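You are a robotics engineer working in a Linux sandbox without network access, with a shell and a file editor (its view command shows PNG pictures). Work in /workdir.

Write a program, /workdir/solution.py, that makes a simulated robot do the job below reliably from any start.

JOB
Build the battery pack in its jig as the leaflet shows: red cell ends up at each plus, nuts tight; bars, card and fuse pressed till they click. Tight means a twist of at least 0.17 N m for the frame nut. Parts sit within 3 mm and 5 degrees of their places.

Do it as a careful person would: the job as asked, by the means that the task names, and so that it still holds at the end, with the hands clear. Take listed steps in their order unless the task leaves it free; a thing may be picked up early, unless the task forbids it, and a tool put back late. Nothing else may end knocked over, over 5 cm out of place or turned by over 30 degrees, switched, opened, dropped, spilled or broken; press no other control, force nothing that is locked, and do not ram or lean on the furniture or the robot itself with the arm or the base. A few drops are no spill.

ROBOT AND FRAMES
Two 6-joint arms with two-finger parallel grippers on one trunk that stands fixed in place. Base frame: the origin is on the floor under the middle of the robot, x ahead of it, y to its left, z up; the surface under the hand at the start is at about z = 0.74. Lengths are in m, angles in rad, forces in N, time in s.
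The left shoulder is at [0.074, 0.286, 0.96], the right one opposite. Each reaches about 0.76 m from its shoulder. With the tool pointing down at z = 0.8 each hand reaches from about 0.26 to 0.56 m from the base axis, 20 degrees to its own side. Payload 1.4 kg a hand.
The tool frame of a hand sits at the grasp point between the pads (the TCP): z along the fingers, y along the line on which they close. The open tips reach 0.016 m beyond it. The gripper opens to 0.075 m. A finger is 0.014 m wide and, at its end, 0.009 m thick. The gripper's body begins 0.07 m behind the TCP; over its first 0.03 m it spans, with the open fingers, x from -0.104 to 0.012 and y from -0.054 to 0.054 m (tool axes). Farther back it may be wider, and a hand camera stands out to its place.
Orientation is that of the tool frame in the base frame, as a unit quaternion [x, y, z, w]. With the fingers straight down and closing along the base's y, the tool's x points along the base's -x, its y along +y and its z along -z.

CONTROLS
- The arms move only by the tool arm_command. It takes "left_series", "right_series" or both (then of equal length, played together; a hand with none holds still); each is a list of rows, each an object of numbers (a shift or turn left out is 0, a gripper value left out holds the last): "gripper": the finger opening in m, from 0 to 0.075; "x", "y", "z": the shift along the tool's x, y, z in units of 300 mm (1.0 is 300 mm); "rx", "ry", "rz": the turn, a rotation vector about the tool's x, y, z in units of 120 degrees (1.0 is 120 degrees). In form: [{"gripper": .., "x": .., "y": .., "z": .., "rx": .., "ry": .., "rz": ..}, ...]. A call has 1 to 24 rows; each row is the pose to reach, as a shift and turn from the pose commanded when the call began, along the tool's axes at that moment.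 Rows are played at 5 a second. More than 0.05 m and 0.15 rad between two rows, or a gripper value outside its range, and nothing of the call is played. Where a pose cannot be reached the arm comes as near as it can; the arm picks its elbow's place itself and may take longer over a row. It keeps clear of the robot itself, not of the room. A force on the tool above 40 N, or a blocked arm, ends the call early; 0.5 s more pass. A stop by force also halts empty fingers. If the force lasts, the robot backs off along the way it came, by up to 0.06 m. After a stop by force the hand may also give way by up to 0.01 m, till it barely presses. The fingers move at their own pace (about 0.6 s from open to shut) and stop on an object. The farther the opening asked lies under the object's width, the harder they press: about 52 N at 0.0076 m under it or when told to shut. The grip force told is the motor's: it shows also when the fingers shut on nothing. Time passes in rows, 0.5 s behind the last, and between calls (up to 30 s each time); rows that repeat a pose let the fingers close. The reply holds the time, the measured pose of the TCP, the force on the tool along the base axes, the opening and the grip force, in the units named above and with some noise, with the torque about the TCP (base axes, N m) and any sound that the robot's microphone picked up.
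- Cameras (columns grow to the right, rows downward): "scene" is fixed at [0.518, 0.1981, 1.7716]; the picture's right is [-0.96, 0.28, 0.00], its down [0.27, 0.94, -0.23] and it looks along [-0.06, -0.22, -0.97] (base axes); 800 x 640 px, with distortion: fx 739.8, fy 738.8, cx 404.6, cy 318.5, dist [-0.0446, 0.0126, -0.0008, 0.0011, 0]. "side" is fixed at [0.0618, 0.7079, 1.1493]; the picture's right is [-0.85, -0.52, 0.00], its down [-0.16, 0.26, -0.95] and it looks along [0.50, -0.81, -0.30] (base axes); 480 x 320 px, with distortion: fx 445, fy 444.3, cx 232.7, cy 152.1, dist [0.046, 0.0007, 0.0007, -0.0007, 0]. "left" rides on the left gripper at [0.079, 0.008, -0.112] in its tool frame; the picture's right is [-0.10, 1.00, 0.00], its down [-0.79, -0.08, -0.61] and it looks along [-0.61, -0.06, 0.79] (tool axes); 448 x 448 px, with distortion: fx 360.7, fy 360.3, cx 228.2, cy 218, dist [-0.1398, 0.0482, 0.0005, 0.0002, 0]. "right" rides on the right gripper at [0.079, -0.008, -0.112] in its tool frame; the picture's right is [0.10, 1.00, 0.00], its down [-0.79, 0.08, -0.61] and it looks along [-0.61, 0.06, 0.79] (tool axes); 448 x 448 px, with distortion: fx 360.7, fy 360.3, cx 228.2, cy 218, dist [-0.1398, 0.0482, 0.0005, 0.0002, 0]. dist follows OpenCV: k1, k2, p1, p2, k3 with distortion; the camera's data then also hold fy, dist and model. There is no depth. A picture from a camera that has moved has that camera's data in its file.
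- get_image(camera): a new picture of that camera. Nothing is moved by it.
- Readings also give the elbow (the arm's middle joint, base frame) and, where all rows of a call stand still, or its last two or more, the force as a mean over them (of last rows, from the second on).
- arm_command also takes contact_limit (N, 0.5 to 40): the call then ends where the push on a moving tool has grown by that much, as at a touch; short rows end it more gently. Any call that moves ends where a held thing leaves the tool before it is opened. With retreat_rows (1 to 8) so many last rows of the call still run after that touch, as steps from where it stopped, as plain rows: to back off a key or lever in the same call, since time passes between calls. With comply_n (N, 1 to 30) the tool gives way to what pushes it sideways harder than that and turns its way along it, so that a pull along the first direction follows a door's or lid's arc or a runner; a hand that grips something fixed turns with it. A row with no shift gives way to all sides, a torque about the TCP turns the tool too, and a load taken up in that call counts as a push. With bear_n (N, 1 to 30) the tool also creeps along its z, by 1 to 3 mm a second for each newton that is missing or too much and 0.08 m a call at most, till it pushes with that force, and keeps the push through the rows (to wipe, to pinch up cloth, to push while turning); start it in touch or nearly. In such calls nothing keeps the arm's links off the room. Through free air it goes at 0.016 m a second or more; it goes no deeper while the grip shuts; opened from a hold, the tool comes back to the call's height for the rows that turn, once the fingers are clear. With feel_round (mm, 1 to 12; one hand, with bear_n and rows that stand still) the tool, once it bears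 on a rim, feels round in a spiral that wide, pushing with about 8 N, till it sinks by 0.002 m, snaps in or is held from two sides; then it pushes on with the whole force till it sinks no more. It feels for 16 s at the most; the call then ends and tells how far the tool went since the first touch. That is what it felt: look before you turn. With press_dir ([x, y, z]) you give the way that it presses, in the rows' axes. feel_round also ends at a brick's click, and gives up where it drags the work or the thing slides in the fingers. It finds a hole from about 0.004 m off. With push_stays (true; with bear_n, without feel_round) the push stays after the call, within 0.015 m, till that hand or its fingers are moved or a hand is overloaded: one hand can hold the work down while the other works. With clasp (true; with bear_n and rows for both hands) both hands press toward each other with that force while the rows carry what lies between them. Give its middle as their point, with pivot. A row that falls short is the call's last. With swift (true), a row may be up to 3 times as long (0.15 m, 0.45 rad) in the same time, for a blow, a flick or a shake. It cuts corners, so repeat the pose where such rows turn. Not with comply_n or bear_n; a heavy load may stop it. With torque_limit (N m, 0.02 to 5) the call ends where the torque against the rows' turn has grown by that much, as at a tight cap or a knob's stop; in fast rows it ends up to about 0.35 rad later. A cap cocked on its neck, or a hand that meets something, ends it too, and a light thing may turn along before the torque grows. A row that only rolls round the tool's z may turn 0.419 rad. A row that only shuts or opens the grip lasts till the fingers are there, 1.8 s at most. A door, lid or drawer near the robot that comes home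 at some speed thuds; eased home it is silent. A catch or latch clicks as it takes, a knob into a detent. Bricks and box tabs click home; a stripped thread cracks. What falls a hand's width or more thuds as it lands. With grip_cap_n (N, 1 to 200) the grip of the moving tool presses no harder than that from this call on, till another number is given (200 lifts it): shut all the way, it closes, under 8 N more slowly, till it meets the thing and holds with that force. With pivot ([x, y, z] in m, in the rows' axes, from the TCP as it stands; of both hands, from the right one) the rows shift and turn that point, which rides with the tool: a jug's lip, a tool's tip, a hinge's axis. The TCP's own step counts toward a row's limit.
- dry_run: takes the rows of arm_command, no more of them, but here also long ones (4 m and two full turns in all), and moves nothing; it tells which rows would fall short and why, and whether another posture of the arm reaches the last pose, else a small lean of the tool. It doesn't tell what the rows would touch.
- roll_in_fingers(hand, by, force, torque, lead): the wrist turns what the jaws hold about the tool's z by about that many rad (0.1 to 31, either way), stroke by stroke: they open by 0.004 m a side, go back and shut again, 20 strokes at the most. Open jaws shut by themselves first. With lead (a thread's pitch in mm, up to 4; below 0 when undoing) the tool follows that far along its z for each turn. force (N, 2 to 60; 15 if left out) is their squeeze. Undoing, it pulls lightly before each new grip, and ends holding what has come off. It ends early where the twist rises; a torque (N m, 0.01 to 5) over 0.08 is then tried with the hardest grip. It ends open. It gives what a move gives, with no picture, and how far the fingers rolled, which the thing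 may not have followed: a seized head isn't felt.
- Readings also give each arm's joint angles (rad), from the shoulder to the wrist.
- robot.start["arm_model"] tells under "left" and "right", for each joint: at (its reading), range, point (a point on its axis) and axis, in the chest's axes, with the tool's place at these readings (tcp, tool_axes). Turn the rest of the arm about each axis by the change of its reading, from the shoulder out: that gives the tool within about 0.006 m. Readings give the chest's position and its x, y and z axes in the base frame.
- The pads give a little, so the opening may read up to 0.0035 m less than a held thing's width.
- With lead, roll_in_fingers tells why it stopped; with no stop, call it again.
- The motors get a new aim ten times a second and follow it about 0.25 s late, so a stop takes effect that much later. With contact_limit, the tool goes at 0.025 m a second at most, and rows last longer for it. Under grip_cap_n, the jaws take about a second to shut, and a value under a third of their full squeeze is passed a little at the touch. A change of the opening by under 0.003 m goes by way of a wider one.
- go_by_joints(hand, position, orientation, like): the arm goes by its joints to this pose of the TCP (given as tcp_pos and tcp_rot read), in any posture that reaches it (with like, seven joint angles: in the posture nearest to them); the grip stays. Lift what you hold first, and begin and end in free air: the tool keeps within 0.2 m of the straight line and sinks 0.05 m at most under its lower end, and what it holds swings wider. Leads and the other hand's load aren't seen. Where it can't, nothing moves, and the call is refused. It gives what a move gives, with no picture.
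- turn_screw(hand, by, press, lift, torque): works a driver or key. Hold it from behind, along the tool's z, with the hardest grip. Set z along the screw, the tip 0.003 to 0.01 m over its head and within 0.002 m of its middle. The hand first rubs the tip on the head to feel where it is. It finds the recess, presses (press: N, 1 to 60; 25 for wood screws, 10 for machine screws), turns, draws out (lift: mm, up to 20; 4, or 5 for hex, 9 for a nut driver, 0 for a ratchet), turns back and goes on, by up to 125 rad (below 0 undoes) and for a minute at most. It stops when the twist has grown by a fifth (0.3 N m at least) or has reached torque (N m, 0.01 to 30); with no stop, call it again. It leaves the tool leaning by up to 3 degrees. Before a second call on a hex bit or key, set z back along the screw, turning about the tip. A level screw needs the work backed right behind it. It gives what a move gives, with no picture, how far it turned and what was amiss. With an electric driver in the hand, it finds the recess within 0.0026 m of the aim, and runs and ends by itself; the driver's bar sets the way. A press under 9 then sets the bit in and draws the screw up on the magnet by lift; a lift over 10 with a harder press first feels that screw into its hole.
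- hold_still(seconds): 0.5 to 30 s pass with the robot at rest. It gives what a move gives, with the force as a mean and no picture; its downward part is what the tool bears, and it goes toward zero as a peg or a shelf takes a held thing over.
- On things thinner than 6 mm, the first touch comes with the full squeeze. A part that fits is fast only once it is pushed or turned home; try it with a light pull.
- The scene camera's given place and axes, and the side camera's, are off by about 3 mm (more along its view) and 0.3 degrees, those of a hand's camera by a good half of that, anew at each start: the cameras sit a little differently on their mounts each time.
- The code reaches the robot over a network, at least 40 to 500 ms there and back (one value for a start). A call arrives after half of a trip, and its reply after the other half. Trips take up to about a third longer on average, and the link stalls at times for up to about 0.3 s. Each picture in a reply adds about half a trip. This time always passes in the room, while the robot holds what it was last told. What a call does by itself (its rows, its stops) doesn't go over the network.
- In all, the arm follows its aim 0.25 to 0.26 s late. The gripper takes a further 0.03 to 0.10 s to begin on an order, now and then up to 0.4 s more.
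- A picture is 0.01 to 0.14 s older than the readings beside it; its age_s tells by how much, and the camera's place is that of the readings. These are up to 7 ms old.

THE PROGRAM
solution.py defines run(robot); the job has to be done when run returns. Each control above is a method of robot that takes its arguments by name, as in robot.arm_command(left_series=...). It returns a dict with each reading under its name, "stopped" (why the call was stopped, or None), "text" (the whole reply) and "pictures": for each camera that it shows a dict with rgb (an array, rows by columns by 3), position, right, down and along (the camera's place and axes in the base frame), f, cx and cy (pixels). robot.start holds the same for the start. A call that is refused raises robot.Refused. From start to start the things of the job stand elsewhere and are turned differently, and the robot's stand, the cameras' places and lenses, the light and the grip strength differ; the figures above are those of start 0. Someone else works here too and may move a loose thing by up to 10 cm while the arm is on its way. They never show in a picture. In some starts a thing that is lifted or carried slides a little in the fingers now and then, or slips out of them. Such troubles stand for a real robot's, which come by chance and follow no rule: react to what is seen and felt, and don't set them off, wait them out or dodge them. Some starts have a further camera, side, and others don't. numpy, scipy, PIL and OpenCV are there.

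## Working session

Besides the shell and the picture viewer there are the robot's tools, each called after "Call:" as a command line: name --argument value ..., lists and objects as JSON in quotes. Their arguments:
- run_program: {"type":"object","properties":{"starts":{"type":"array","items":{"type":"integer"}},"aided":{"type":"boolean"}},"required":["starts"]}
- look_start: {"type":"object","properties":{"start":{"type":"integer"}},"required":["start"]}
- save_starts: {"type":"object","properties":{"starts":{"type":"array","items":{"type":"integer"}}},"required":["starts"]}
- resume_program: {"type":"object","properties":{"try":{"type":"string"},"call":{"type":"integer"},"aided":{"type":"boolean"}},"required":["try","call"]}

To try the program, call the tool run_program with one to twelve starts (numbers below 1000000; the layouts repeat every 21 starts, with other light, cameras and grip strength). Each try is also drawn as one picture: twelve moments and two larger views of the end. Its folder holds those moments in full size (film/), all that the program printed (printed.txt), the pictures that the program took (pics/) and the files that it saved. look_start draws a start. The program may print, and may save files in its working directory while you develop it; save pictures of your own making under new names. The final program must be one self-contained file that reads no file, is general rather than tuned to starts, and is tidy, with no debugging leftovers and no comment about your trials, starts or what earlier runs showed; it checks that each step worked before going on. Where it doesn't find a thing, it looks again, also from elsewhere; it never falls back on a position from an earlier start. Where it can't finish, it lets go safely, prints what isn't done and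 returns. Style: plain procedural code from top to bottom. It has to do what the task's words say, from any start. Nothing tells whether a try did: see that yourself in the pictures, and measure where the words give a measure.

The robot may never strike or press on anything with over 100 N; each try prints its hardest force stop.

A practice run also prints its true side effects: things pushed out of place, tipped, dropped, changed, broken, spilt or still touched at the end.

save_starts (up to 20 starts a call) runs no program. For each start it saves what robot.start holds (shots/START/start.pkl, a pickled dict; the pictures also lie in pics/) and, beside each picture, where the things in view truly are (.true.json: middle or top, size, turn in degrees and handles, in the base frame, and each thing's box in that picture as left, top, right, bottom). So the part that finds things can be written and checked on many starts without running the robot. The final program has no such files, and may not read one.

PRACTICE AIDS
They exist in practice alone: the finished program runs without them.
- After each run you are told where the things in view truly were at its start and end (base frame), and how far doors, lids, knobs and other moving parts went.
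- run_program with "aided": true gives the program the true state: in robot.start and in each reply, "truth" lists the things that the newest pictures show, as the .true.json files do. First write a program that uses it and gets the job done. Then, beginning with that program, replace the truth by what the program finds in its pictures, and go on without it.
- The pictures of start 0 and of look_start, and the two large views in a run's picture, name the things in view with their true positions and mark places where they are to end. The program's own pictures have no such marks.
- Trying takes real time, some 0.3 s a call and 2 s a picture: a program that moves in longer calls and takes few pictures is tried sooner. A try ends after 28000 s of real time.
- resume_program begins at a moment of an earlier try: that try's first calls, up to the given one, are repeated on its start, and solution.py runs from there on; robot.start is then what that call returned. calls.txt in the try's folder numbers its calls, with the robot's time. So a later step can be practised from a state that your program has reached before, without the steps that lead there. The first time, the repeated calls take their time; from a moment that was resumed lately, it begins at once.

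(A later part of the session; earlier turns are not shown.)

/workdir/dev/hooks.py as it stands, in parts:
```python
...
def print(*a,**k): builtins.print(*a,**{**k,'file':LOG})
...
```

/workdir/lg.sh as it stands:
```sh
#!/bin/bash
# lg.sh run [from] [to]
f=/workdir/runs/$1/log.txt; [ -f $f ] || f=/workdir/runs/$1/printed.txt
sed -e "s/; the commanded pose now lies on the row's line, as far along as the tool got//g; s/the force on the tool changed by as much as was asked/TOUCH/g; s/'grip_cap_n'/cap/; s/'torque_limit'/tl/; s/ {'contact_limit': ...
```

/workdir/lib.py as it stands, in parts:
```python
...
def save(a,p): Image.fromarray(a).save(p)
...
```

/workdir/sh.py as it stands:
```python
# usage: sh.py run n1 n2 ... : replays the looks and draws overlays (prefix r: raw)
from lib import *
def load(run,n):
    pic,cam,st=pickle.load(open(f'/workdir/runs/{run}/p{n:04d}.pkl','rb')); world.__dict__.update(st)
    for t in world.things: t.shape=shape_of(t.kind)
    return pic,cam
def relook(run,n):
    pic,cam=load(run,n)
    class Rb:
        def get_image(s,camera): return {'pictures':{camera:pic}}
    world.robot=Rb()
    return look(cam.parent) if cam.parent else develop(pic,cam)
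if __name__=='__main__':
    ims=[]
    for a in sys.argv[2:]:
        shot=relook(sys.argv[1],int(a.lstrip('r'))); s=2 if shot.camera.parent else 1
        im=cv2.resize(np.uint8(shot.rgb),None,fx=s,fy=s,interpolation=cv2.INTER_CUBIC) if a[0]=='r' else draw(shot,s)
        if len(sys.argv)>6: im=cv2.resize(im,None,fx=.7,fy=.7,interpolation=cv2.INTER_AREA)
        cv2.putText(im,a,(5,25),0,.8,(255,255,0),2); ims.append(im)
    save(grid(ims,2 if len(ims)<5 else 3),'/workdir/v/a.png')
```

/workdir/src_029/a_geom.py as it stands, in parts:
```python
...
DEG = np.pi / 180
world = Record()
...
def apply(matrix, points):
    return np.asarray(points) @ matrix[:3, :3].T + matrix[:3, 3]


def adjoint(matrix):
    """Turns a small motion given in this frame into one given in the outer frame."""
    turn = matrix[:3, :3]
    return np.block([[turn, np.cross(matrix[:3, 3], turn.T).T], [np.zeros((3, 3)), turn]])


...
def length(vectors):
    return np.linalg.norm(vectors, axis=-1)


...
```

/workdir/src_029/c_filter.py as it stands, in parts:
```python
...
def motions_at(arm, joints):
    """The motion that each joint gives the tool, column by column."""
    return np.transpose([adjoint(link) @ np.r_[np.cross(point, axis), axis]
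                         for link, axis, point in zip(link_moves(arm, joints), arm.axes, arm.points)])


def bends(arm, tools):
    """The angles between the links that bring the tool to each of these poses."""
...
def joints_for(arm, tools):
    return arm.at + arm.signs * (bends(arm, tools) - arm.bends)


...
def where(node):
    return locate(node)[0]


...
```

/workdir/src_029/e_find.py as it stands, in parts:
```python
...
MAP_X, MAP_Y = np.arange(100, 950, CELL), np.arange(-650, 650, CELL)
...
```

View /workdir/v/a.png

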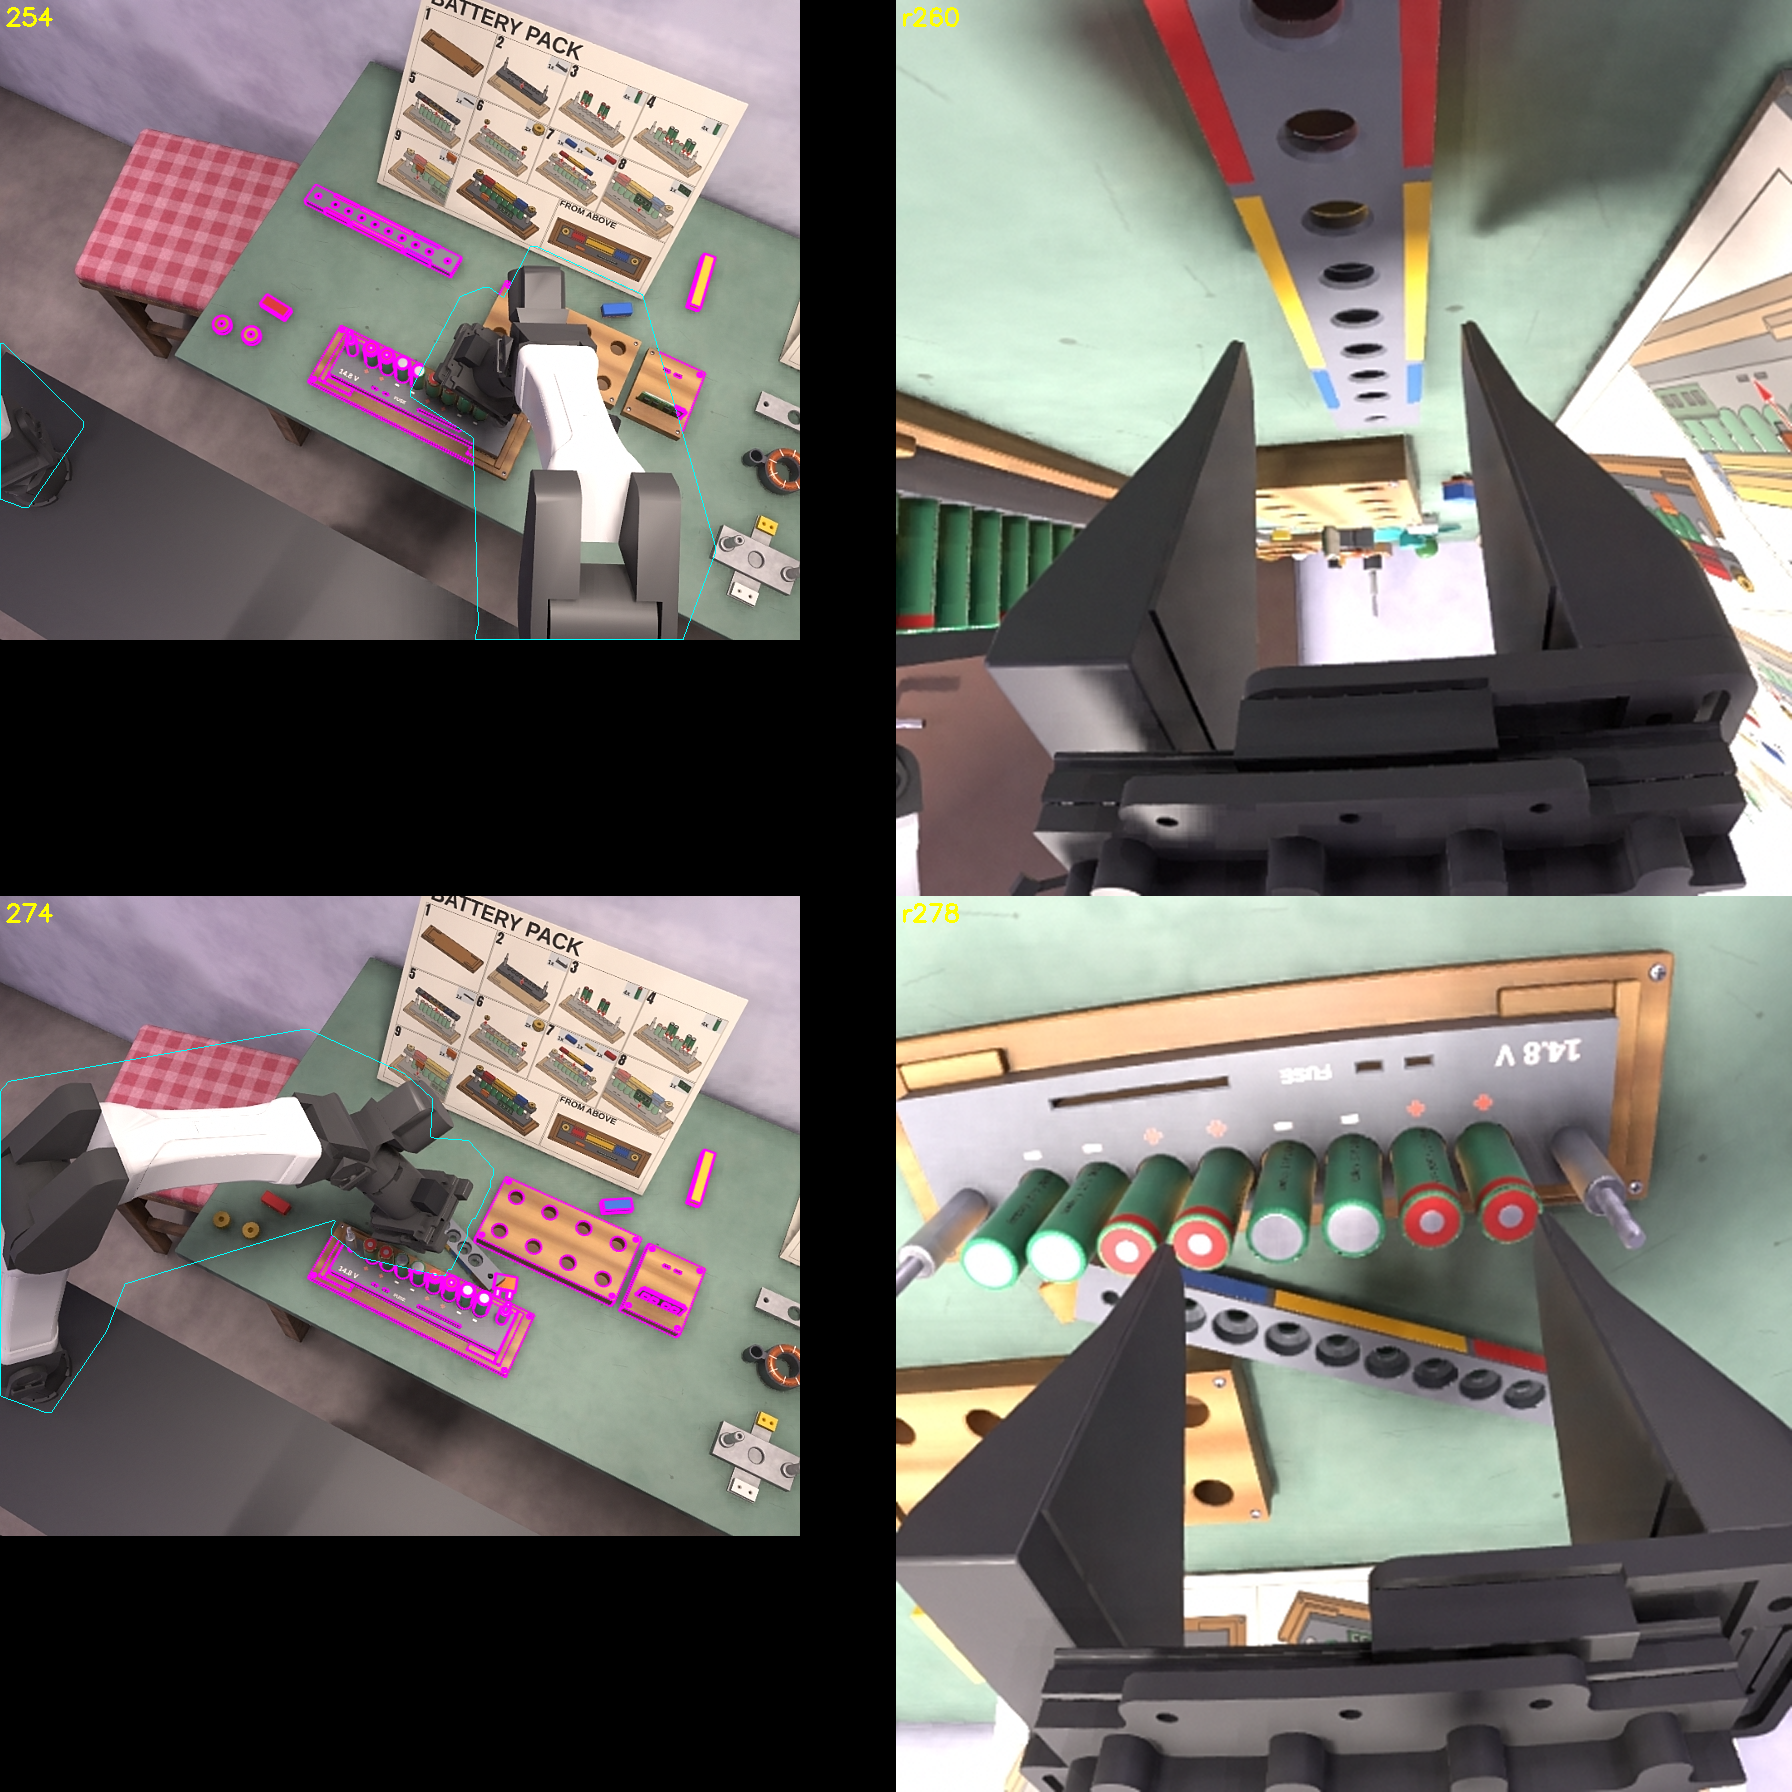

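```bash
cd /workdir; ./lg.sh 029_start130 252 290 | grep -v "^   search"; echo; ./lg.sh 029_start137 372 420 | grep -v "^   search"
```

```text
  252 t392 r n4 d[-0.2 -0.5 40.4] got[0.4 0.1 39.0] F[0.4 0.1 -1.3] gap16.5  
  253 t395 r n14 d[-168.5 -24.1 40.4] got[-167.7 -25.7 43.1] F[-1.9 -0.5 -0.5] gap16.5  
    AIM [0.0 0] 13.2
  254 look r hand [1.6 0.1 -0.3 0.2 -0.1 0.2] minus cell 0.68/0.89[0.8 0.4 0.7 0.2 -0.4 0]
  255 t398 r n7 d[-0.8 4.2 -55.7] got[0 5.9 -54.8] F[-0.4 -0.5 -1.0] gap16.5  
  256 t399 r n2 d[-0.6 -2.0 -0.8] got[-0.8 -1.6 -0.8] F[0.7 0.7 0.5] gap16.5  
  257 look r hand [0.1 0.7 0.6 0 -0.2 -0.1] minus cell 0.53/0.96[-0.2 -0.1 0.1 -0.2 0.4 0]
  258 t401 r n2 d[1.0 -1.0 -2.0] got[1.2 -0.6 -1.9] F[-0.8 -0.4 0.7] gap16.5  
  259 t402 r n2 d[-0.2 -0.3 -0.2] got[-0.4 -0.8 -2.3] F[1.3 0 -0.6] gap16.5  
  260 t403 r n2 d[-0.2 0.5 2.0] got[0.0 -0.1 1.4] F[2.2 0.9 -1.1] gap16.5  
  261 t404 r n2 d[-0.2 0.5 0.7] got[-0.4 0.8 0.3] F[0.7 0 -1.2] gap16.5  
  262 t407 r n13 d[0.0 0.2 -15.9] got[0.6 0.5 -13.0] F[-0.7 -0.6 0.7] gap16.5 
      lower minus cell [-0.3 0.2 15.3] -> [0.5 0.5 2.4][0.1 -0.3 -0.2]
  263 look r hand [0.5 0.2 -0.4 0.2 -0.1 0] minus cell 0.76/0.96[-0.1 -0.1 0.1 -0.1 0.1 0] minus cell 0.55/0.94[-0.2 -0.5 -0.1 0 0 0]
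      in? True minus cell out 2.7 [0.5 -0.1 2.7][0.0 -0.5 -0.3]
  264 t409 r n3 d[0.0 0 0] got[0.8 0.6 -1.2] F[1.5 1.9 1.0] gap24.0  
  265 t410 r n3 d[0.0 -0.3 25.2] got[-0.3 0 23.8] F[0.7 -0.3 -0.8] gap24.0  
  266 look r hand [0.8 0.7 0.6 0.1 0 0] minus cell 0.64/0.90[0.5 0.2 -1.8 0.6 -0.5 0]
      in? True minus cell out 0.9 [0.6 0.4 0.9][0.8 -0.2 -0.3]
SEAT minu 33 real 1017
PICK w30 to holder lean 0.00 frame right at[596.4 172.0 740.1] cost 8.7 legs 1 pitch 45/45 pad[0.0 -100.0 11.5]
  268 t415 r n10 d[201.1 150.9 -36.9] got[205.6 158.9 -17.8] F[-4.2 -5.1 11.8] gap45.0  
  269 look r hand [-2.7 -0.5 -1.0 0.2 -0.8 -0.2] frame!! 0.03/0.06 red bar!! 0.00/0.01 nut!! 0.01/0.03
LOSE frame [596.4 172.0 740.1]
TROUBLE the frame is not where it was
CLEAR HANDS
  270 t418 r n4 d[-0.4 -0.7 40.5] got[-16.4 -9.1 -6.0] F[-5.0 -2.6 -3.1] gap44.9  FORCE 40 N  FORCE 40 N
  272 t424 r n24 d[-384.5 -618.6 149.7] got[-385.6 -619.5 162.9] F[0.2 -1.0 1.4] gap44.9   
PICK w30 to holder lean 0.00 frame left at[523.9 176.0 740.1] cost 2.1 legs 1 pitch 30/30 pad[0.0 20.0 11.5]
  275 t460 l n20 d[302.4 -315.3 -176.1] got[301.7 -314.5 -174.6] F[-4.5 0.1 1.0] gap44.4   
  276 look l hand [-1.0 -0.1 -1.1 -0.1 0 0] frame 0.96/0.91[-0.7 -0.1 0 0 0 -0.5]
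  277 t489 l n4 d[0.7 -0.7 -22.7] got[1.8 -0.7 -22.4] F[-0.7 -0.1 0.5] gap44.4   
  278 look l hand [-0.8 -0.4 0 0 0.1 0.1] 
  279 t491 l n4 d[-0.5 0.7 -20.3] got[0.8 0.7 -20.7] F[0.7 -0.2 0.2] gap44.4   
  280 t492 l n2 d[-1.1 -0.1 0.6] got[-1.0 -0.5 -0.5] F[-0.1 -0.1 -0.1] gap44.4   
  281 t493 l n2 d[-0.1 0.4 1.1] got[0.1 0.6 0] F[0.7 -0.4 0.9] gap44.4   
  282 t494 l n3 d[0.0 0 0] got[-0.3 -0.2 -0.4] F[2.7 -1.1 1.1] gap29.1   
  283 t496 l n4 d[-0.5 0 39.8] got[-1.3 1.3 37.8] F[0.8 -0.1 -1.1] gap29.1   
  284 t500 l n12 d[-136.2 -175.0 79.1] got[-137.5 -175.6 81.2] F[3.5 -2.3 -1.2] gap29.1   
    AIM [0.0 0] 26.4
  285 look l hand [1.7 -2.8 1.8 0.5 0.4 -0.1] frame 0.94/0.90[0.0 0.4 0.5 -0.1 0.3 0.3]
  286 t502 l n3 d[4.4 -1.0 -14.8] got[5.6 -1.7 -11.9] F[-0.6 0.1 -0.2] gap29.1   
  287 t503 l n2 d[-1.5 0.8 -3.2] got[-0.9 1.3 -3.6] F[0.8 0.4 0] gap29.1   
  288 look l hand [-0.6 -1.3 0.6 0.1 -0.1 0.1] frame 0.93/0.92[0 0.1 0 0 0 0]
  289 t505 l n2 d[0.8 0.3 -1.7] got[1.1 0.4 -2.0] F[-2.1 1.2 -0.5] gap29.1   
  290 t510 l n23 d[0.5 -0.4 -29.5] got[1.3 -1.1 -28.1] F[-0.4 0.9 2.4] gap29.1  
      lower frame [0.2 0.3 28.6] -> [1.6 -0.4 0.7][0.2 0.2 0.1]

  372 t868 r n14 d[0.0 -0.1 -17.2] got[-1.4 -0.5 -2.8] F[1.5 1.3 3.3] gap16.7 TOUCH TOUCH
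  373 t869 r n12 d[0.0 -0.1 -14.5] got[-0.4 0.5 -0.1] F[0.9 0.3 2.7] gap16.7 TOUCH TOUCH
      lower minus cell [2.7 1.7 16.7] -> [0.8 1.4 13.8][0.1 -0.1 0.1]
      SLID minus cell 6.0
  374 look r hand [0.9 -1.6 -0.1 0.1 0.1 0] minus cell 0.77/0.88[0.5 0.3 -0.4 -2.0 -0.2 0]
      in? False minus cell out 13.0 [3.0 0.7 13.0][-2.0 -0.4 0.1]
  375 t873 r n5 d[-0.2 0.4 56.9] got[-1.2 0 55.3] F[-0.3 0 -1.7] gap16.7  
    AIM [0.0 0] 13.2
  376 look r hand [1.0 -0.5 1.0 -0.1 0.2 -0.1] minus cell 0.73/0.85[-0.2 -0.7 0.3 0 0 0]
  377 t877 r n6 d[-1.7 -2.4 -49.1] got[-0.6 -2.4 -46.8] F[-0.2 -0.1 0.5] gap16.7  
  378 t879 r n2 d[-1.4 -0.3 -2.8] got[-1.7 0 -2.5] F[0.5 0.1 1.3] gap16.7  
  379 look r hand [-0.3 -0.4 0.7 -0.1 0 -0.2] minus cell 0.73/0.90[0.1 0.1 0 0.1 -0.1 0]
  380 t882 r n2 d[0.3 -0.9 -2.4] got[-1.4 -2.1 -1.1] F[0.4 -0.2 0.6] gap16.7  
  381 t884 r n2 d[1.7 0.7 -1.3] got[0.5 0.2 -2.9] F[-2.2 -0.1 0.1] gap16.7  
  382 t885 r n2 d[1.0 0.6 1.5] got[2.3 1.4 2.1] F[-2.4 -0.5 -1.2] gap16.7  
  383 t887 r n2 d[-1.4 -0.9 -0.4] got[-1.7 -1.3 -1.2] F[0.9 0.1 0.4] gap16.7  
  384 t888 r n2 d[0.3 0.3 0.7] got[0.5 0.5 0.5] F[-0.7 -0.1 -1.3] gap16.7  
  385 t892 r n13 d[0.0 -0.1 -15.9] got[-0.5 -0.6 -13.3] F[1.4 0.7 0.4] gap16.7 
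      lower minus cell [0.1 0 15.4] -> [-0.5 -0.4 2.1][0.4 0.3 0]
  386 look r hand [0.3 -0.6 0.9 0 0.2 -0.1] minus cell 0.81/0.91[0.0 -0.1 0 0 0 0]
      in? True minus cell out 1.2 [0.1 -0.5 1.2][0.2 0.3 0]
  387 t896 r n3 d[0 0 0] got[-0.9 0.1 0] F[0.5 0.1 0.3] gap23.5  
  388 t897 r n3 d[-0.1 0.2 24.9] got[0.6 -0.4 23.5] F[-0.1 1.1 -1.7] gap23.5  
  389 look r hand [0.3 -0.3 1.3 -0.1 0.2 -0.2] minus cell 0.67/0.89[0.3 -0.1 -0.6 0.4 -0.3 0]
      in? True minus cell out 0.5 [0.4 -0.6 0.5][0.6 -0.1 0]
SEAT minu 137 real 1636
PICK w30 to holder lean 0.00 frame left at[604.7 176.5 739.9] cost 7.2 legs 1 pitch 45/45 pad[0.0 0 11.5]
  391 t907 r n23 d[-195.3 -442.5 135.7] got[-195.5 -442.3 133.9] F[-0.3 1.4 -0.8] gap23.5  
  392 t913 l n23 d[414.6 -355.2 -190.7] got[410.9 -359.0 -192.9] F[5.0 0.5 -2.1] gap44.2  
  393 look l hand [1.9 1.1 1.4 0.1 0.9 -0.2] cell rack!! 0.23/0.27 card rack!! 0.17/0.50 frame!! 0.32/0.07 yellow bar!! 0.05/0.50 minus cell 0.60/0.77[0.8 -0.4 0 0 0 0] blue bar!! 0.38/0.01
LOSE frame [604.7 176.5 739.9]
TROUBLE the frame is not where it was
CLEAR HANDS
  394 t917 l n4 d[-3.1 0.2 39.9] got[-5.9 2.1 25.4] F[4.4 0.8 -0.4] gap44.2  FORCE 40 N  FORCE 40 N
  396 t924 l n22 d[-403.5 357.4 167.4] got[-401.9 358.7 163.6] F[0.6 -0.5 -0.3] gap44.2   
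FETCH frame 0.12
  399 t962 l n17 d[415.1 -348.9 -178.8] got[414.2 -342.8 -177.5] F[2.5 0.1 0.8] gap41.4   
  400 look l hand [-2.0 1.8 0.9 -0.6 0.3 -0.5] frame 0.88/0.54[-1.0 -1.4 0 0 -0.1 0.4]
TROUBLE the frame is not where it was
CLEAR HANDS
  401 t980 l n4 d[-0.1 0.1 40.9] got[2.8 -0.5 41.6] F[-5.9 1.1 0.5] gap41.4   
PICK w30 to node lean 0.00 frame left at[605.9 169.3 739.9] cost 15.8 legs 2 pitch -25/-25 pad[0.0 0 11.5]
  403 t985 l n7 d[-5.9 -25.6 -46.1] got[-16.1 -26.3 -57.9] F[1.3 0.1 -2.8] gap36.3   
  404 look l hand [4.6 -3.6 -5.1 1.2 0.3 0.5] frame 0.94/0.65[14.0 -1.9 0 0.1 -0.1 -0.1]
TROUBLE the frame is not where it was
CLEAR HANDS
  405 t1001 l n4 d[-0.6 0 41.0] got[3.6 2.1 20.6] F[3.0 -0.3 -0.4] gap36.3  FORCE 40 N  FORCE 40 N
FETCH frame 0.12
  407 t1005 l n7 d[21.5 66.7 -10.3] got[3.6 3.8 2.4] F[4.0 -1.0 -0.9] gap41.8  FORCE 40 N  FORCE 40 N
TROUBLE the left arm was stopped: FORCE 40 N
CLEAR HANDS
  408 t1007 l n4 d[-2.7 0.2 41.2] got[-4.0 0.5 6.3] F[-5.9 -0.3 -4.6] gap41.8  FORCE 40 N  FORCE 40 N
  410 t1014 l n18 d[-408.1 368.0 162.5] got[-409.0 368.0 158.4] F[2.9 2.2 1.2] gap41.8   
FETCH frame 0.12
  413 t1051 l n16 d[419.4 -305.6 -178.5] got[419.4 -305.0 -178.9] F[1.1 -0.1 1.8] gap41.8   
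  414 look l hand [0.2 0.3 -0.3 0 0.2 -0.1] frame 0.84/0.55[-0.2 -2.2 0 0 -0.1 0.3]
TROUBLE the frame is not where it was
CLEAR HANDS
  415 t1066 l n4 d[0.0 0 41.1] got[-1.8 0.2 39.3] F[-0.8 0.3 -1.1] gap41.8   
FETCH frame 0.12
  417 t1070 l n3 d[2.7 32.0 -39.2] got[3.6 32.5 -39.0] F[-3.4 -0.4 -0.9] gap41.8   
  418 look l hand [1.1 0.2 0.9 0 0.2 -0.1] frame 0.95/0.91[0.2 0.5 0 0 0 -0.3]
  419 t1084 l n3 d[-0.3 1.5 -19.5] got[-1.8 3.2 -20.4] F[3.3 -0.6 -0.7] gap41.8   
  420 look l hand [1.6 0.8 1.2 -0.1 0.2 -0.1] 
```

```bash
cd /workdir; export OMP_NUM_THREADS=1; python sh.py 029_start130 267 269 271 273; cp v/a.png v/b.png;  python sh.py 029_start137 390 393 395 404; python - <<'E'
from PIL import Image
for n in 'ab':
    i=Image.open(f'/workdir/v/{n}.png'); i.resize((i.width*2//3,i.height*2//3)).save(f'/workdir/v/{n}.png')
E
```

```text
(no output)
```

View /workdir/v/b.png

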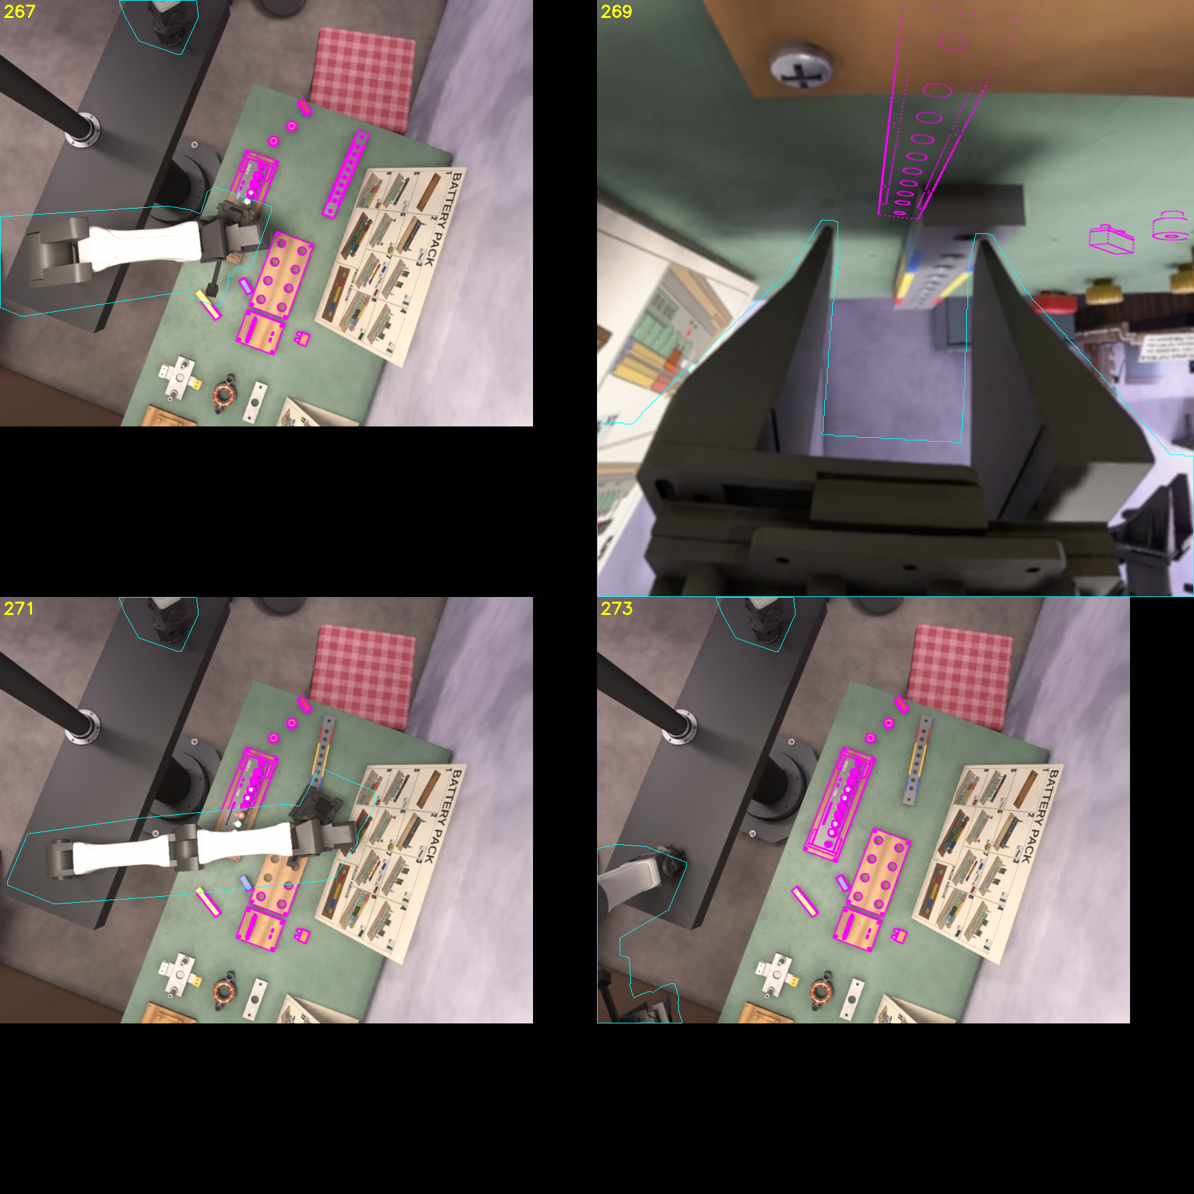

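View /workdir/v/a.png

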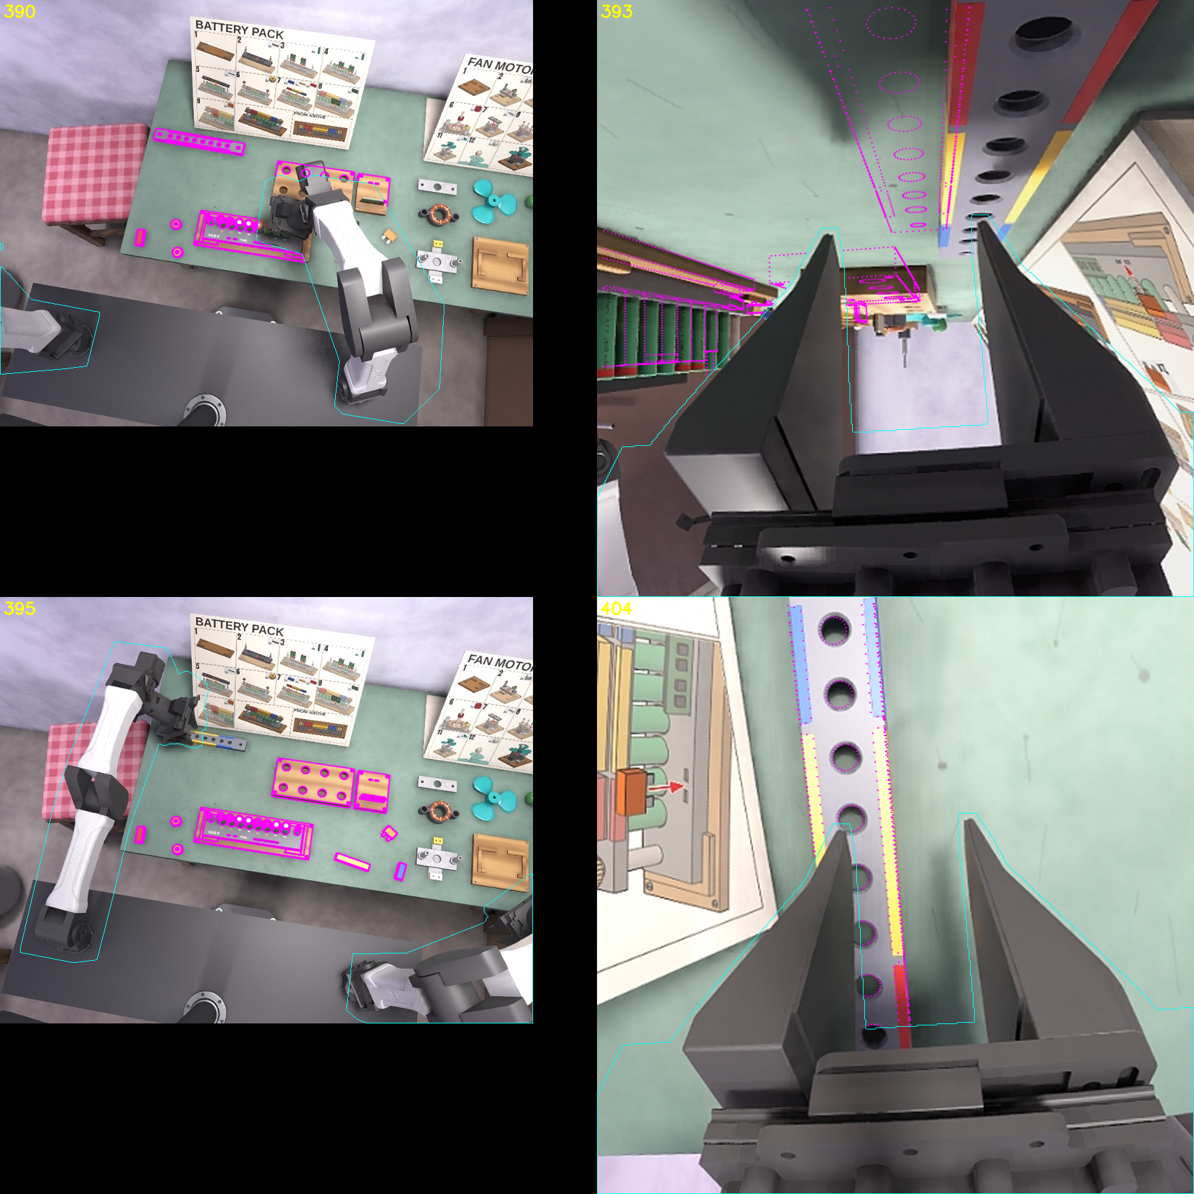

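```bash
cd /workdir; export OMP_NUM_THREADS=1; cat > u1.py <<'E'
from sh import *
for run,ns in (('029_start130',(269,271,276)),('029_start137',(393,395,400,404,406,409,414,418)),('029_start133',(257,260,274))):
    for n in ns:
        try: pic,cam=load(run,n)
        except Exception as e: print(n,'none'); continue
        arm=cam.parent or min(world.arms,key=lambda a:-a.read[0,3])
        b=bends(arm,arm.read); H=where(arm)
        print(run[-3:],n,arm.name,'bends',np.round(b/DEG),'tcp',np.round(H[:3,3]),'wrist',np.round(apply(H,arm.wrist)),'z',H[:3,2].round(2),'F',arm.force,'links',np.round(arm.links))
        J=np.linalg.inv(adjoint(arm.read))@motions_at(arm,joints_for(arm,arm.read))
        print('     force per N m',np.round(length(np.linalg.inv(J)[:,:3])*1000,1))
    row=np.argmax((world.leaflets[:,(176-MAP_Y[0])//2]>0)); print('leaflet starts',MAP_X[row],[ (MAP_Y[c],MAP_X[np.argmax(world.strangers[:,c]>5)]) for c in range(300,480,20)])
print(arm.limits/DEG, arm.at/DEG, arm.bends/DEG,arm.signs)
E
python u1.py; grep -n "^  \(392\|394\|403\|405\|407\|408\) " runs/029_start137/log.txt | cut -c1-700
```

```text
130 269 right bends [ 26.  71.  22.  50.  42. -49.] tcp [596.  75. 820.] wrist [587. -20. 963.] z [ 0.06  0.75 -0.66] F [-4.2 -5.1 11.8] links [ 20. 264. 252.  74.]
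     force per N m [ 1.8 10.3 20.8 11.   1.1  1.9]
130 271 right bends [ 26.  74.  16.  60.  43. -50.] tcp [579.  66. 816.] wrist [585. -24. 963.] z [-0.02  0.72 -0.69] F [-5.  -2.6 -3.1] links [ 20. 264. 252.  74.]
     force per N m [ 1.8 13.9 28.2 14.8  0.9  2.1]
130 276 left bends [ -9.  50.  60.  63. -31.  70.] tcp [519. 201. 801.] wrist [513. 244. 967.] z [ 0.07 -0.49 -0.87] F [-4.5  0.1  1. ] links [ 20. 264. 252.  74.]
     force per N m [2.1 4.4 7.7 4.8 0.2 2.5]
leaflet starts 646 [(np.int64(-50), np.int64(648)), (np.int64(-10), np.int64(648)), (np.int64(30), np.int64(648)), (np.int64(70), np.int64(648)), (np.int64(110), np.int64(648)), (np.int64(150), np.int64(648)), (np.int64(190), np.int64(648)), (np.int64(230), np.int64(696)), (np.int64(270), np.int64(800))]
137 393 left bends [ -6.  77.  12.  84. -44.  85.] tcp [603. 181. 793.] wrist [608. 269. 941.] z [-0.03 -0.71 -0.7 ] F [ 5.   0.5 -2.1] links [ 20. 264. 252.  74.]
     force per N m [ 1.9 17.7 36.1 18.9  0.2  2.6]
137 395 left bends [ -6.  74.  14.  87. -44.  85.] tcp [597. 181. 819.] wrist [604. 270. 967.] z [-0.04 -0.72 -0.7 ] F [ 4.4  0.8 -0.4] links [ 20. 264. 252.  74.]
     force per N m [ 1.9 16.1 32.8 17.2  0.2  2.6]
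137 400 left bends [ -9.  64.  34.  72.   3. -98.] tcp [606. 197. 801.] wrist [587. 241. 966.] z [ 0.12 -0.   -0.99] F [2.5 0.1 0.8] links [ 20. 264. 252.  74.]
     force per N m [ 1.9  6.9 13.4  7.2  0.4  1.9]
137 404 left bends [ -5.  77.  16.  83. -23. -94.] tcp [601. 169. 795.] wrist [607. 279. 928.] z [-0.03 -0.42 -0.91] F [ 1.3  0.1 -2.8] links [ 20. 264. 252.  74.]
     force per N m [ 1.9 14.  28.4 14.7  0.1  2. ]
137 406 left bends [ -5.  76.  14.  85. -23. -94.] tcp [604. 171. 815.] wrist [607. 281. 947.] z [-0.02 -0.42 -0.91] F [ 3.  -0.3 -0.4] links [ 20. 264. 252.  74.]
     force per N m [ 1.9 15.7 31.9 16.5  0.2  2. ]
137 409 left bends [ -5.  75.  14.  86. -21. -94.] tcp [603. 175. 823.] wrist [606. 282. 959.] z [-0.01 -0.39 -0.92] F [-5.9 -0.3 -4.6] links [ 20. 264. 252.  74.]
     force per N m [ 1.9 15.7 32.  16.5  0.2  2. ]
137 414 left bends [ -5.  64.  35.  70.   2. -93.] tcp [609. 236. 799.] wrist [591. 281. 964.] z [ 0.12 -0.   -0.99] F [ 1.1 -0.1  1.8] links [ 20. 264. 252.  74.]
     force per N m [ 1.9  6.7 13.1  7.   0.4  1.9]
137 418 left bends [ -2.  63.  35.  70.   2. -90.] tcp [611. 268. 800.] wrist [591. 312. 965.] z [ 0.12 -0.   -0.99] F [-3.4 -0.4 -0.9] links [ 20. 264. 252.  74.]
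     force per N m [ 1.9  6.6 12.9  6.9  0.4  1.9]
leaflet starts 646 [(np.int64(-50), np.int64(648)), (np.int64(-10), np.int64(648)), (np.int64(30), np.int64(648)), (np.int64(70), np.int64(644)), (np.int64(110), np.int64(648)), (np.int64(150), np.int64(644)), (np.int64(190), np.int64(648)), (np.int64(230), np.int64(762)), (np.int64(270), np.int64(848))]
133 257 left bends [ -9.  77.  11.  88. -41.  77.] tcp [572. 140. 802.] wrist [573. 213. 958.] z [-0.01 -0.64 -0.77] F [-4.7  0.1  1.9] links [ 20. 264. 252.  74.]
     force per N m [ 1.9 19.8 40.4 21.   0.1  2.5]
133 260 left bends [ -9.  80.  11.  87. -41.  77.] tcp [568. 139. 778.] wrist [570. 212. 934.] z [-0.02 -0.64 -0.77] F [ 1.7 -0.1  0.4] links [ 20. 264. 252.  74.]
     force per N m [ 1.9 20.3 41.3 21.5  0.1  2.5]
133 274 left bends [-35.  30.  80.  45. -29.  43.] tcp [402. -15. 877.] wrist [ 390.   49. 1036.] z [ 0.07 -0.6  -0.8 ] F [ 0.4 -0.4 -1.9] links [ 20. 264. 252.  74.]
     force per N m [2.4 3.9 6.1 4.3 1.  2.5]
leaflet starts 640 [(np.int64(-50), np.int64(642)), (np.int64(-10), np.int64(640)), (np.int64(30), np.int64(640)), (np.int64(70), np.int64(640)), (np.int64(110), np.int64(640)), (np.int64(150), np.int64(640)), (np.int64(190), np.int64(666)), (np.int64(230), np.int64(798)), (np.int64(270), np.int64(838))]
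[[-148.  -88.    2.  -88.    2. -118.]
 [ 173.  118.  175.   88.  178.  118.]] [28.96 11.97 90.32 77.56 89.87 28.72] [-28.96  11.96  76.58  91.31  -0.13 -28.73] [-1.  1.  1.  1.  1. -1.]
470:  392 t913 arm_ l n23 d[414.6 -355.2 -190.7] got[410.9 -359.0 -192.9] F[5.0 0.5 -2.1] gap44.2  
475:  394 t917 arm_ l n4 d[-3.1 0.2 39.9] got[-5.9 2.1 25.4] F[4.4 0.8 -0.4] gap44.2  stopped in row 4 (left hand): the force on the tool passed its limit at 40 N (the readings are from after the stop); the commanded pose is now the measured one stops so far: 1, the hardest at 40 N stopped in row 4 (left hand): the force on the tool passed its limit at 40 N (the readings are from after the stop); the commanded pose is now the measured one
486:  403 t985 arm_ l n7 d[-5.9 -25.6 -46.1] got[-16.1 -26.3 -57.9] F[1.3 0.1 -2.8] gap36.3   stops so far: 1, the hardest at 40 N
491:  405 t1001 arm_ l n4 d[-0.6 0.0 41.0] got[3.6 2.1 20.6] F[3.0 -0.3 -0.4] gap36.3  stopped in row 4 (left hand): the force on the tool passed its limit at 40 N (the readings are from after the stop); the commanded pose is now the measured one stops so far: 2, the hardest at 40 N stopped in row 4 (left hand): the force on the tool passed its limit at 40 N (the readings are from after the stop); the commanded pose is now the measured one
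493:  407 t1005 arm_ l n7 d[21.5 66.7 -10.3] got[3.6 3.8 2.4] F[4.0 -1.0 -0.9] gap41.8  stopped in row 3 (left hand): the force on the tool passed its limit at 40 N (the readings are from after the stop); the commanded pose is now the measured one stops so far: 3, the hardest at 40 N stopped in row 3 (left hand): the force on the tool passed its limit at 40 N (the readings are from after the stop); the commanded pose is now the measured one
496:  408 t1007 arm_ l n4 d[-2.7 0.2 41.2] got[-4.0 0.5 6.3] F[-5.9 -0.3 -4.6] gap41.8  stopped in row 3 (left hand): the force on the tool passed its limit at 40 N (the readings are from after the stop); the commanded pose is now the measured one stops so far: 4, the hardest at 40 N stopped in row 3 (left hand): the force on the tool passed its limit at 40 N (the readings are from after the stop); the commanded pose is now the measured one
```

```bash
cd /workdir; for s in 126 127 128 130 131 134 135 137 139 140 143; do echo "== $s"; tail -1 runs/029_start$s/printed.txt | cut -c1-330; grep TROUBLE runs/029_start$s/log.txt | cut -c1-70 | sort | uniq -c; done
```

```text
== 126
hold 112, plus 54, plus 34, plus 33, plus 44, minu 33, minu 37, minu 37, minu 36, fram 61, nut 463, nut 239, blue 36, yell 33, red  377, card 52, CAP | NOT DONE: ['fuse'] real 4204
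     13 TROUBLE the fingers missed the fuse
      2 TROUBLE the fuse is not where it was
      1 TROUBLE the nut is not fast in its place
     12 TROUBLE the red bar is stuck in the pack
      1 TROUBLE the right arm was stopped: stopped in row 3 (right hand): the 
      2 TROUBLE there is no room to put the fuse down
== 127
hold 124, plus 43, plus 69, plus 31, plus 137, minu 44, minu 88, minu 37, minu 89, fram 46, nut 244, nut 244, blue 40, yell 44, red  116, card 49, fuse 104 | NOT DONE: [] real 3251
      1 TROUBLE the minus cell slipped out of the fingers
      1 TROUBLE the plus cell slipped out of the fingers
== 128
hold 113, plus 40, plus 49, plus 38, plus 37, minu 38, minu 86, minu 39, minu 36, fram 40, nut 238, nut 308, blue 41, yell 61, red  61, card 506, fuse 138 | NOT DONE: [] real 3713
      1 TROUBLE the card does not go into its place
      1 TROUBLE the card is not fast in its place
      1 TROUBLE the fuse is not where it was
      4 TROUBLE the right hand is held up
== 130
hold 105, plus 68, plus 44, plus 32, plus 34, minu 32, minu 30, minu 33, minu 33, fram 104, nut 240, nut 244, blue 31, yell 38, red  32, card 66, fuse 151 | NOT DONE: [] real 3119
      1 TROUBLE the frame is not where it was
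== 131
hold 135, plus 55, plus 33, plus 70, plus 51, minu 38, minu 35, minu 36, minu 169, fram 148, nut 258, nut 249, blue 32, yell 111, red  176, card 41 | NOT DONE: ['fuse'] real 4172
      1 TROUBLE OpenCV(4.12.0) /io/opencv/modules/imgproc/src/imgwarp.cpp:1703
     11 TROUBLE the fingers missed the fuse
      1 TROUBLE the frame is not where it was
      6 TROUBLE the fuse is not where it was
      1 TROUBLE the fuse slipped out of the fingers
      1 TROUBLE the minus cell is not where it was
      1 TROUBLE the minus cell slipped out of the fingers
      1 TROUBLE the plus cell is not where it was
      1 TROUBLE the plus cell slipped out of the fingers
      1 TROUBLE the red bar is not where it was
      1 TROUBLE the red bar slipped out of the fingers
      1 TROUBLE the yellow bar has shifted too far in the fingers
== 134
hold 135, plus 43, plus 35, plus 34, plus 77, minu 99, minu 35, minu 51, minu 39, fram 50, nut 272, nut 230, blue 35, yell 39, red  43, card 88 | NOT DONE: ['fuse'] real 3917
     14 TROUBLE the fingers missed the fuse
      2 TROUBLE the fuse is not where it was
      1 TROUBLE the right hand is held up
      2 TROUBLE there is no room to put the fuse down
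== 135
hold 110, plus 37, plus 46, plus 40, plus 244, minu 41, minu 57, minu 80, minu 132, fram 45, nut 236, nut 286, blue 155, yell 46, red  226, card 246, CAP | NOT DONE: ['fuse'] real 4224
      1 TROUBLE the minus cell is not where it was
      1 TROUBLE the minus cell slipped out of the fingers
      1 TROUBLE the plus cell slipped out of the fingers
      1 TROUBLE the red bar is stuck in the pack
      1 TROUBLE the red bar slipped out of the fingers
== 137
hold 177, plus 108, plus 49, plus 44, plus 241, minu 58, minu 43, minu 41, minu 137, fram 270, nut 360, nut 295, blue 49, yell 44, red  48, CAP | NOT DONE: ['card', 'fuse'] real 4201
      1 TROUBLE no card is to be seen
      1 TROUBLE the card is not where it was
      1 TROUBLE the card slipped out of the fingers
      4 TROUBLE the frame is not where it was
      1 TROUBLE the left arm was stopped: stopped in row 3 (left hand): the fo
      1 TROUBLE the nut slipped out of the fingers
      1 TROUBLE the plus cell is not where it was
      2 TROUBLE the plus cell slipped out of the fingers
      1 TROUBLE the right hand is held up
== 139
hold 124, plus 42, plus 36, plus 35, plus 46, minu 37, minu 47, minu 35, minu 34, fram 36, nut 237, nut 255, blue 90, yell 32, red  84, card 145, fuse 197 | NOT DONE: [] real 3249
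      1 TROUBLE the blue bar is not where it was
== 140
hold 111, plus 35, plus 32, plus 31, plus 34, minu 48, minu 36, minu 32, minu 46, fram 66, nut 346, nut 250, blue 41, yell 36, red  34, CAP | NOT DONE: ['card', 'fuse'] real 4201
      3 TROUBLE the card does not go into its place
      1 TROUBLE the nut is not fast in its place
      2 TROUBLE the right hand is held up
== 143
hold 110, plus 40, plus 32, plus 38, plus 40, minu 33, minu 32, minu 34 | NOT DONE: ['minus cell', 'frame', 'nut', 'nut', 'blue bar', 'yellow bar', 'red bar', 'card', 'fuse'] real 2202
     16 TROUBLE no minus cell is to be seen
      1 TROUBLE the minus cell is not where it was
      1 TROUBLE the minus cell slipped out of the fingers
```

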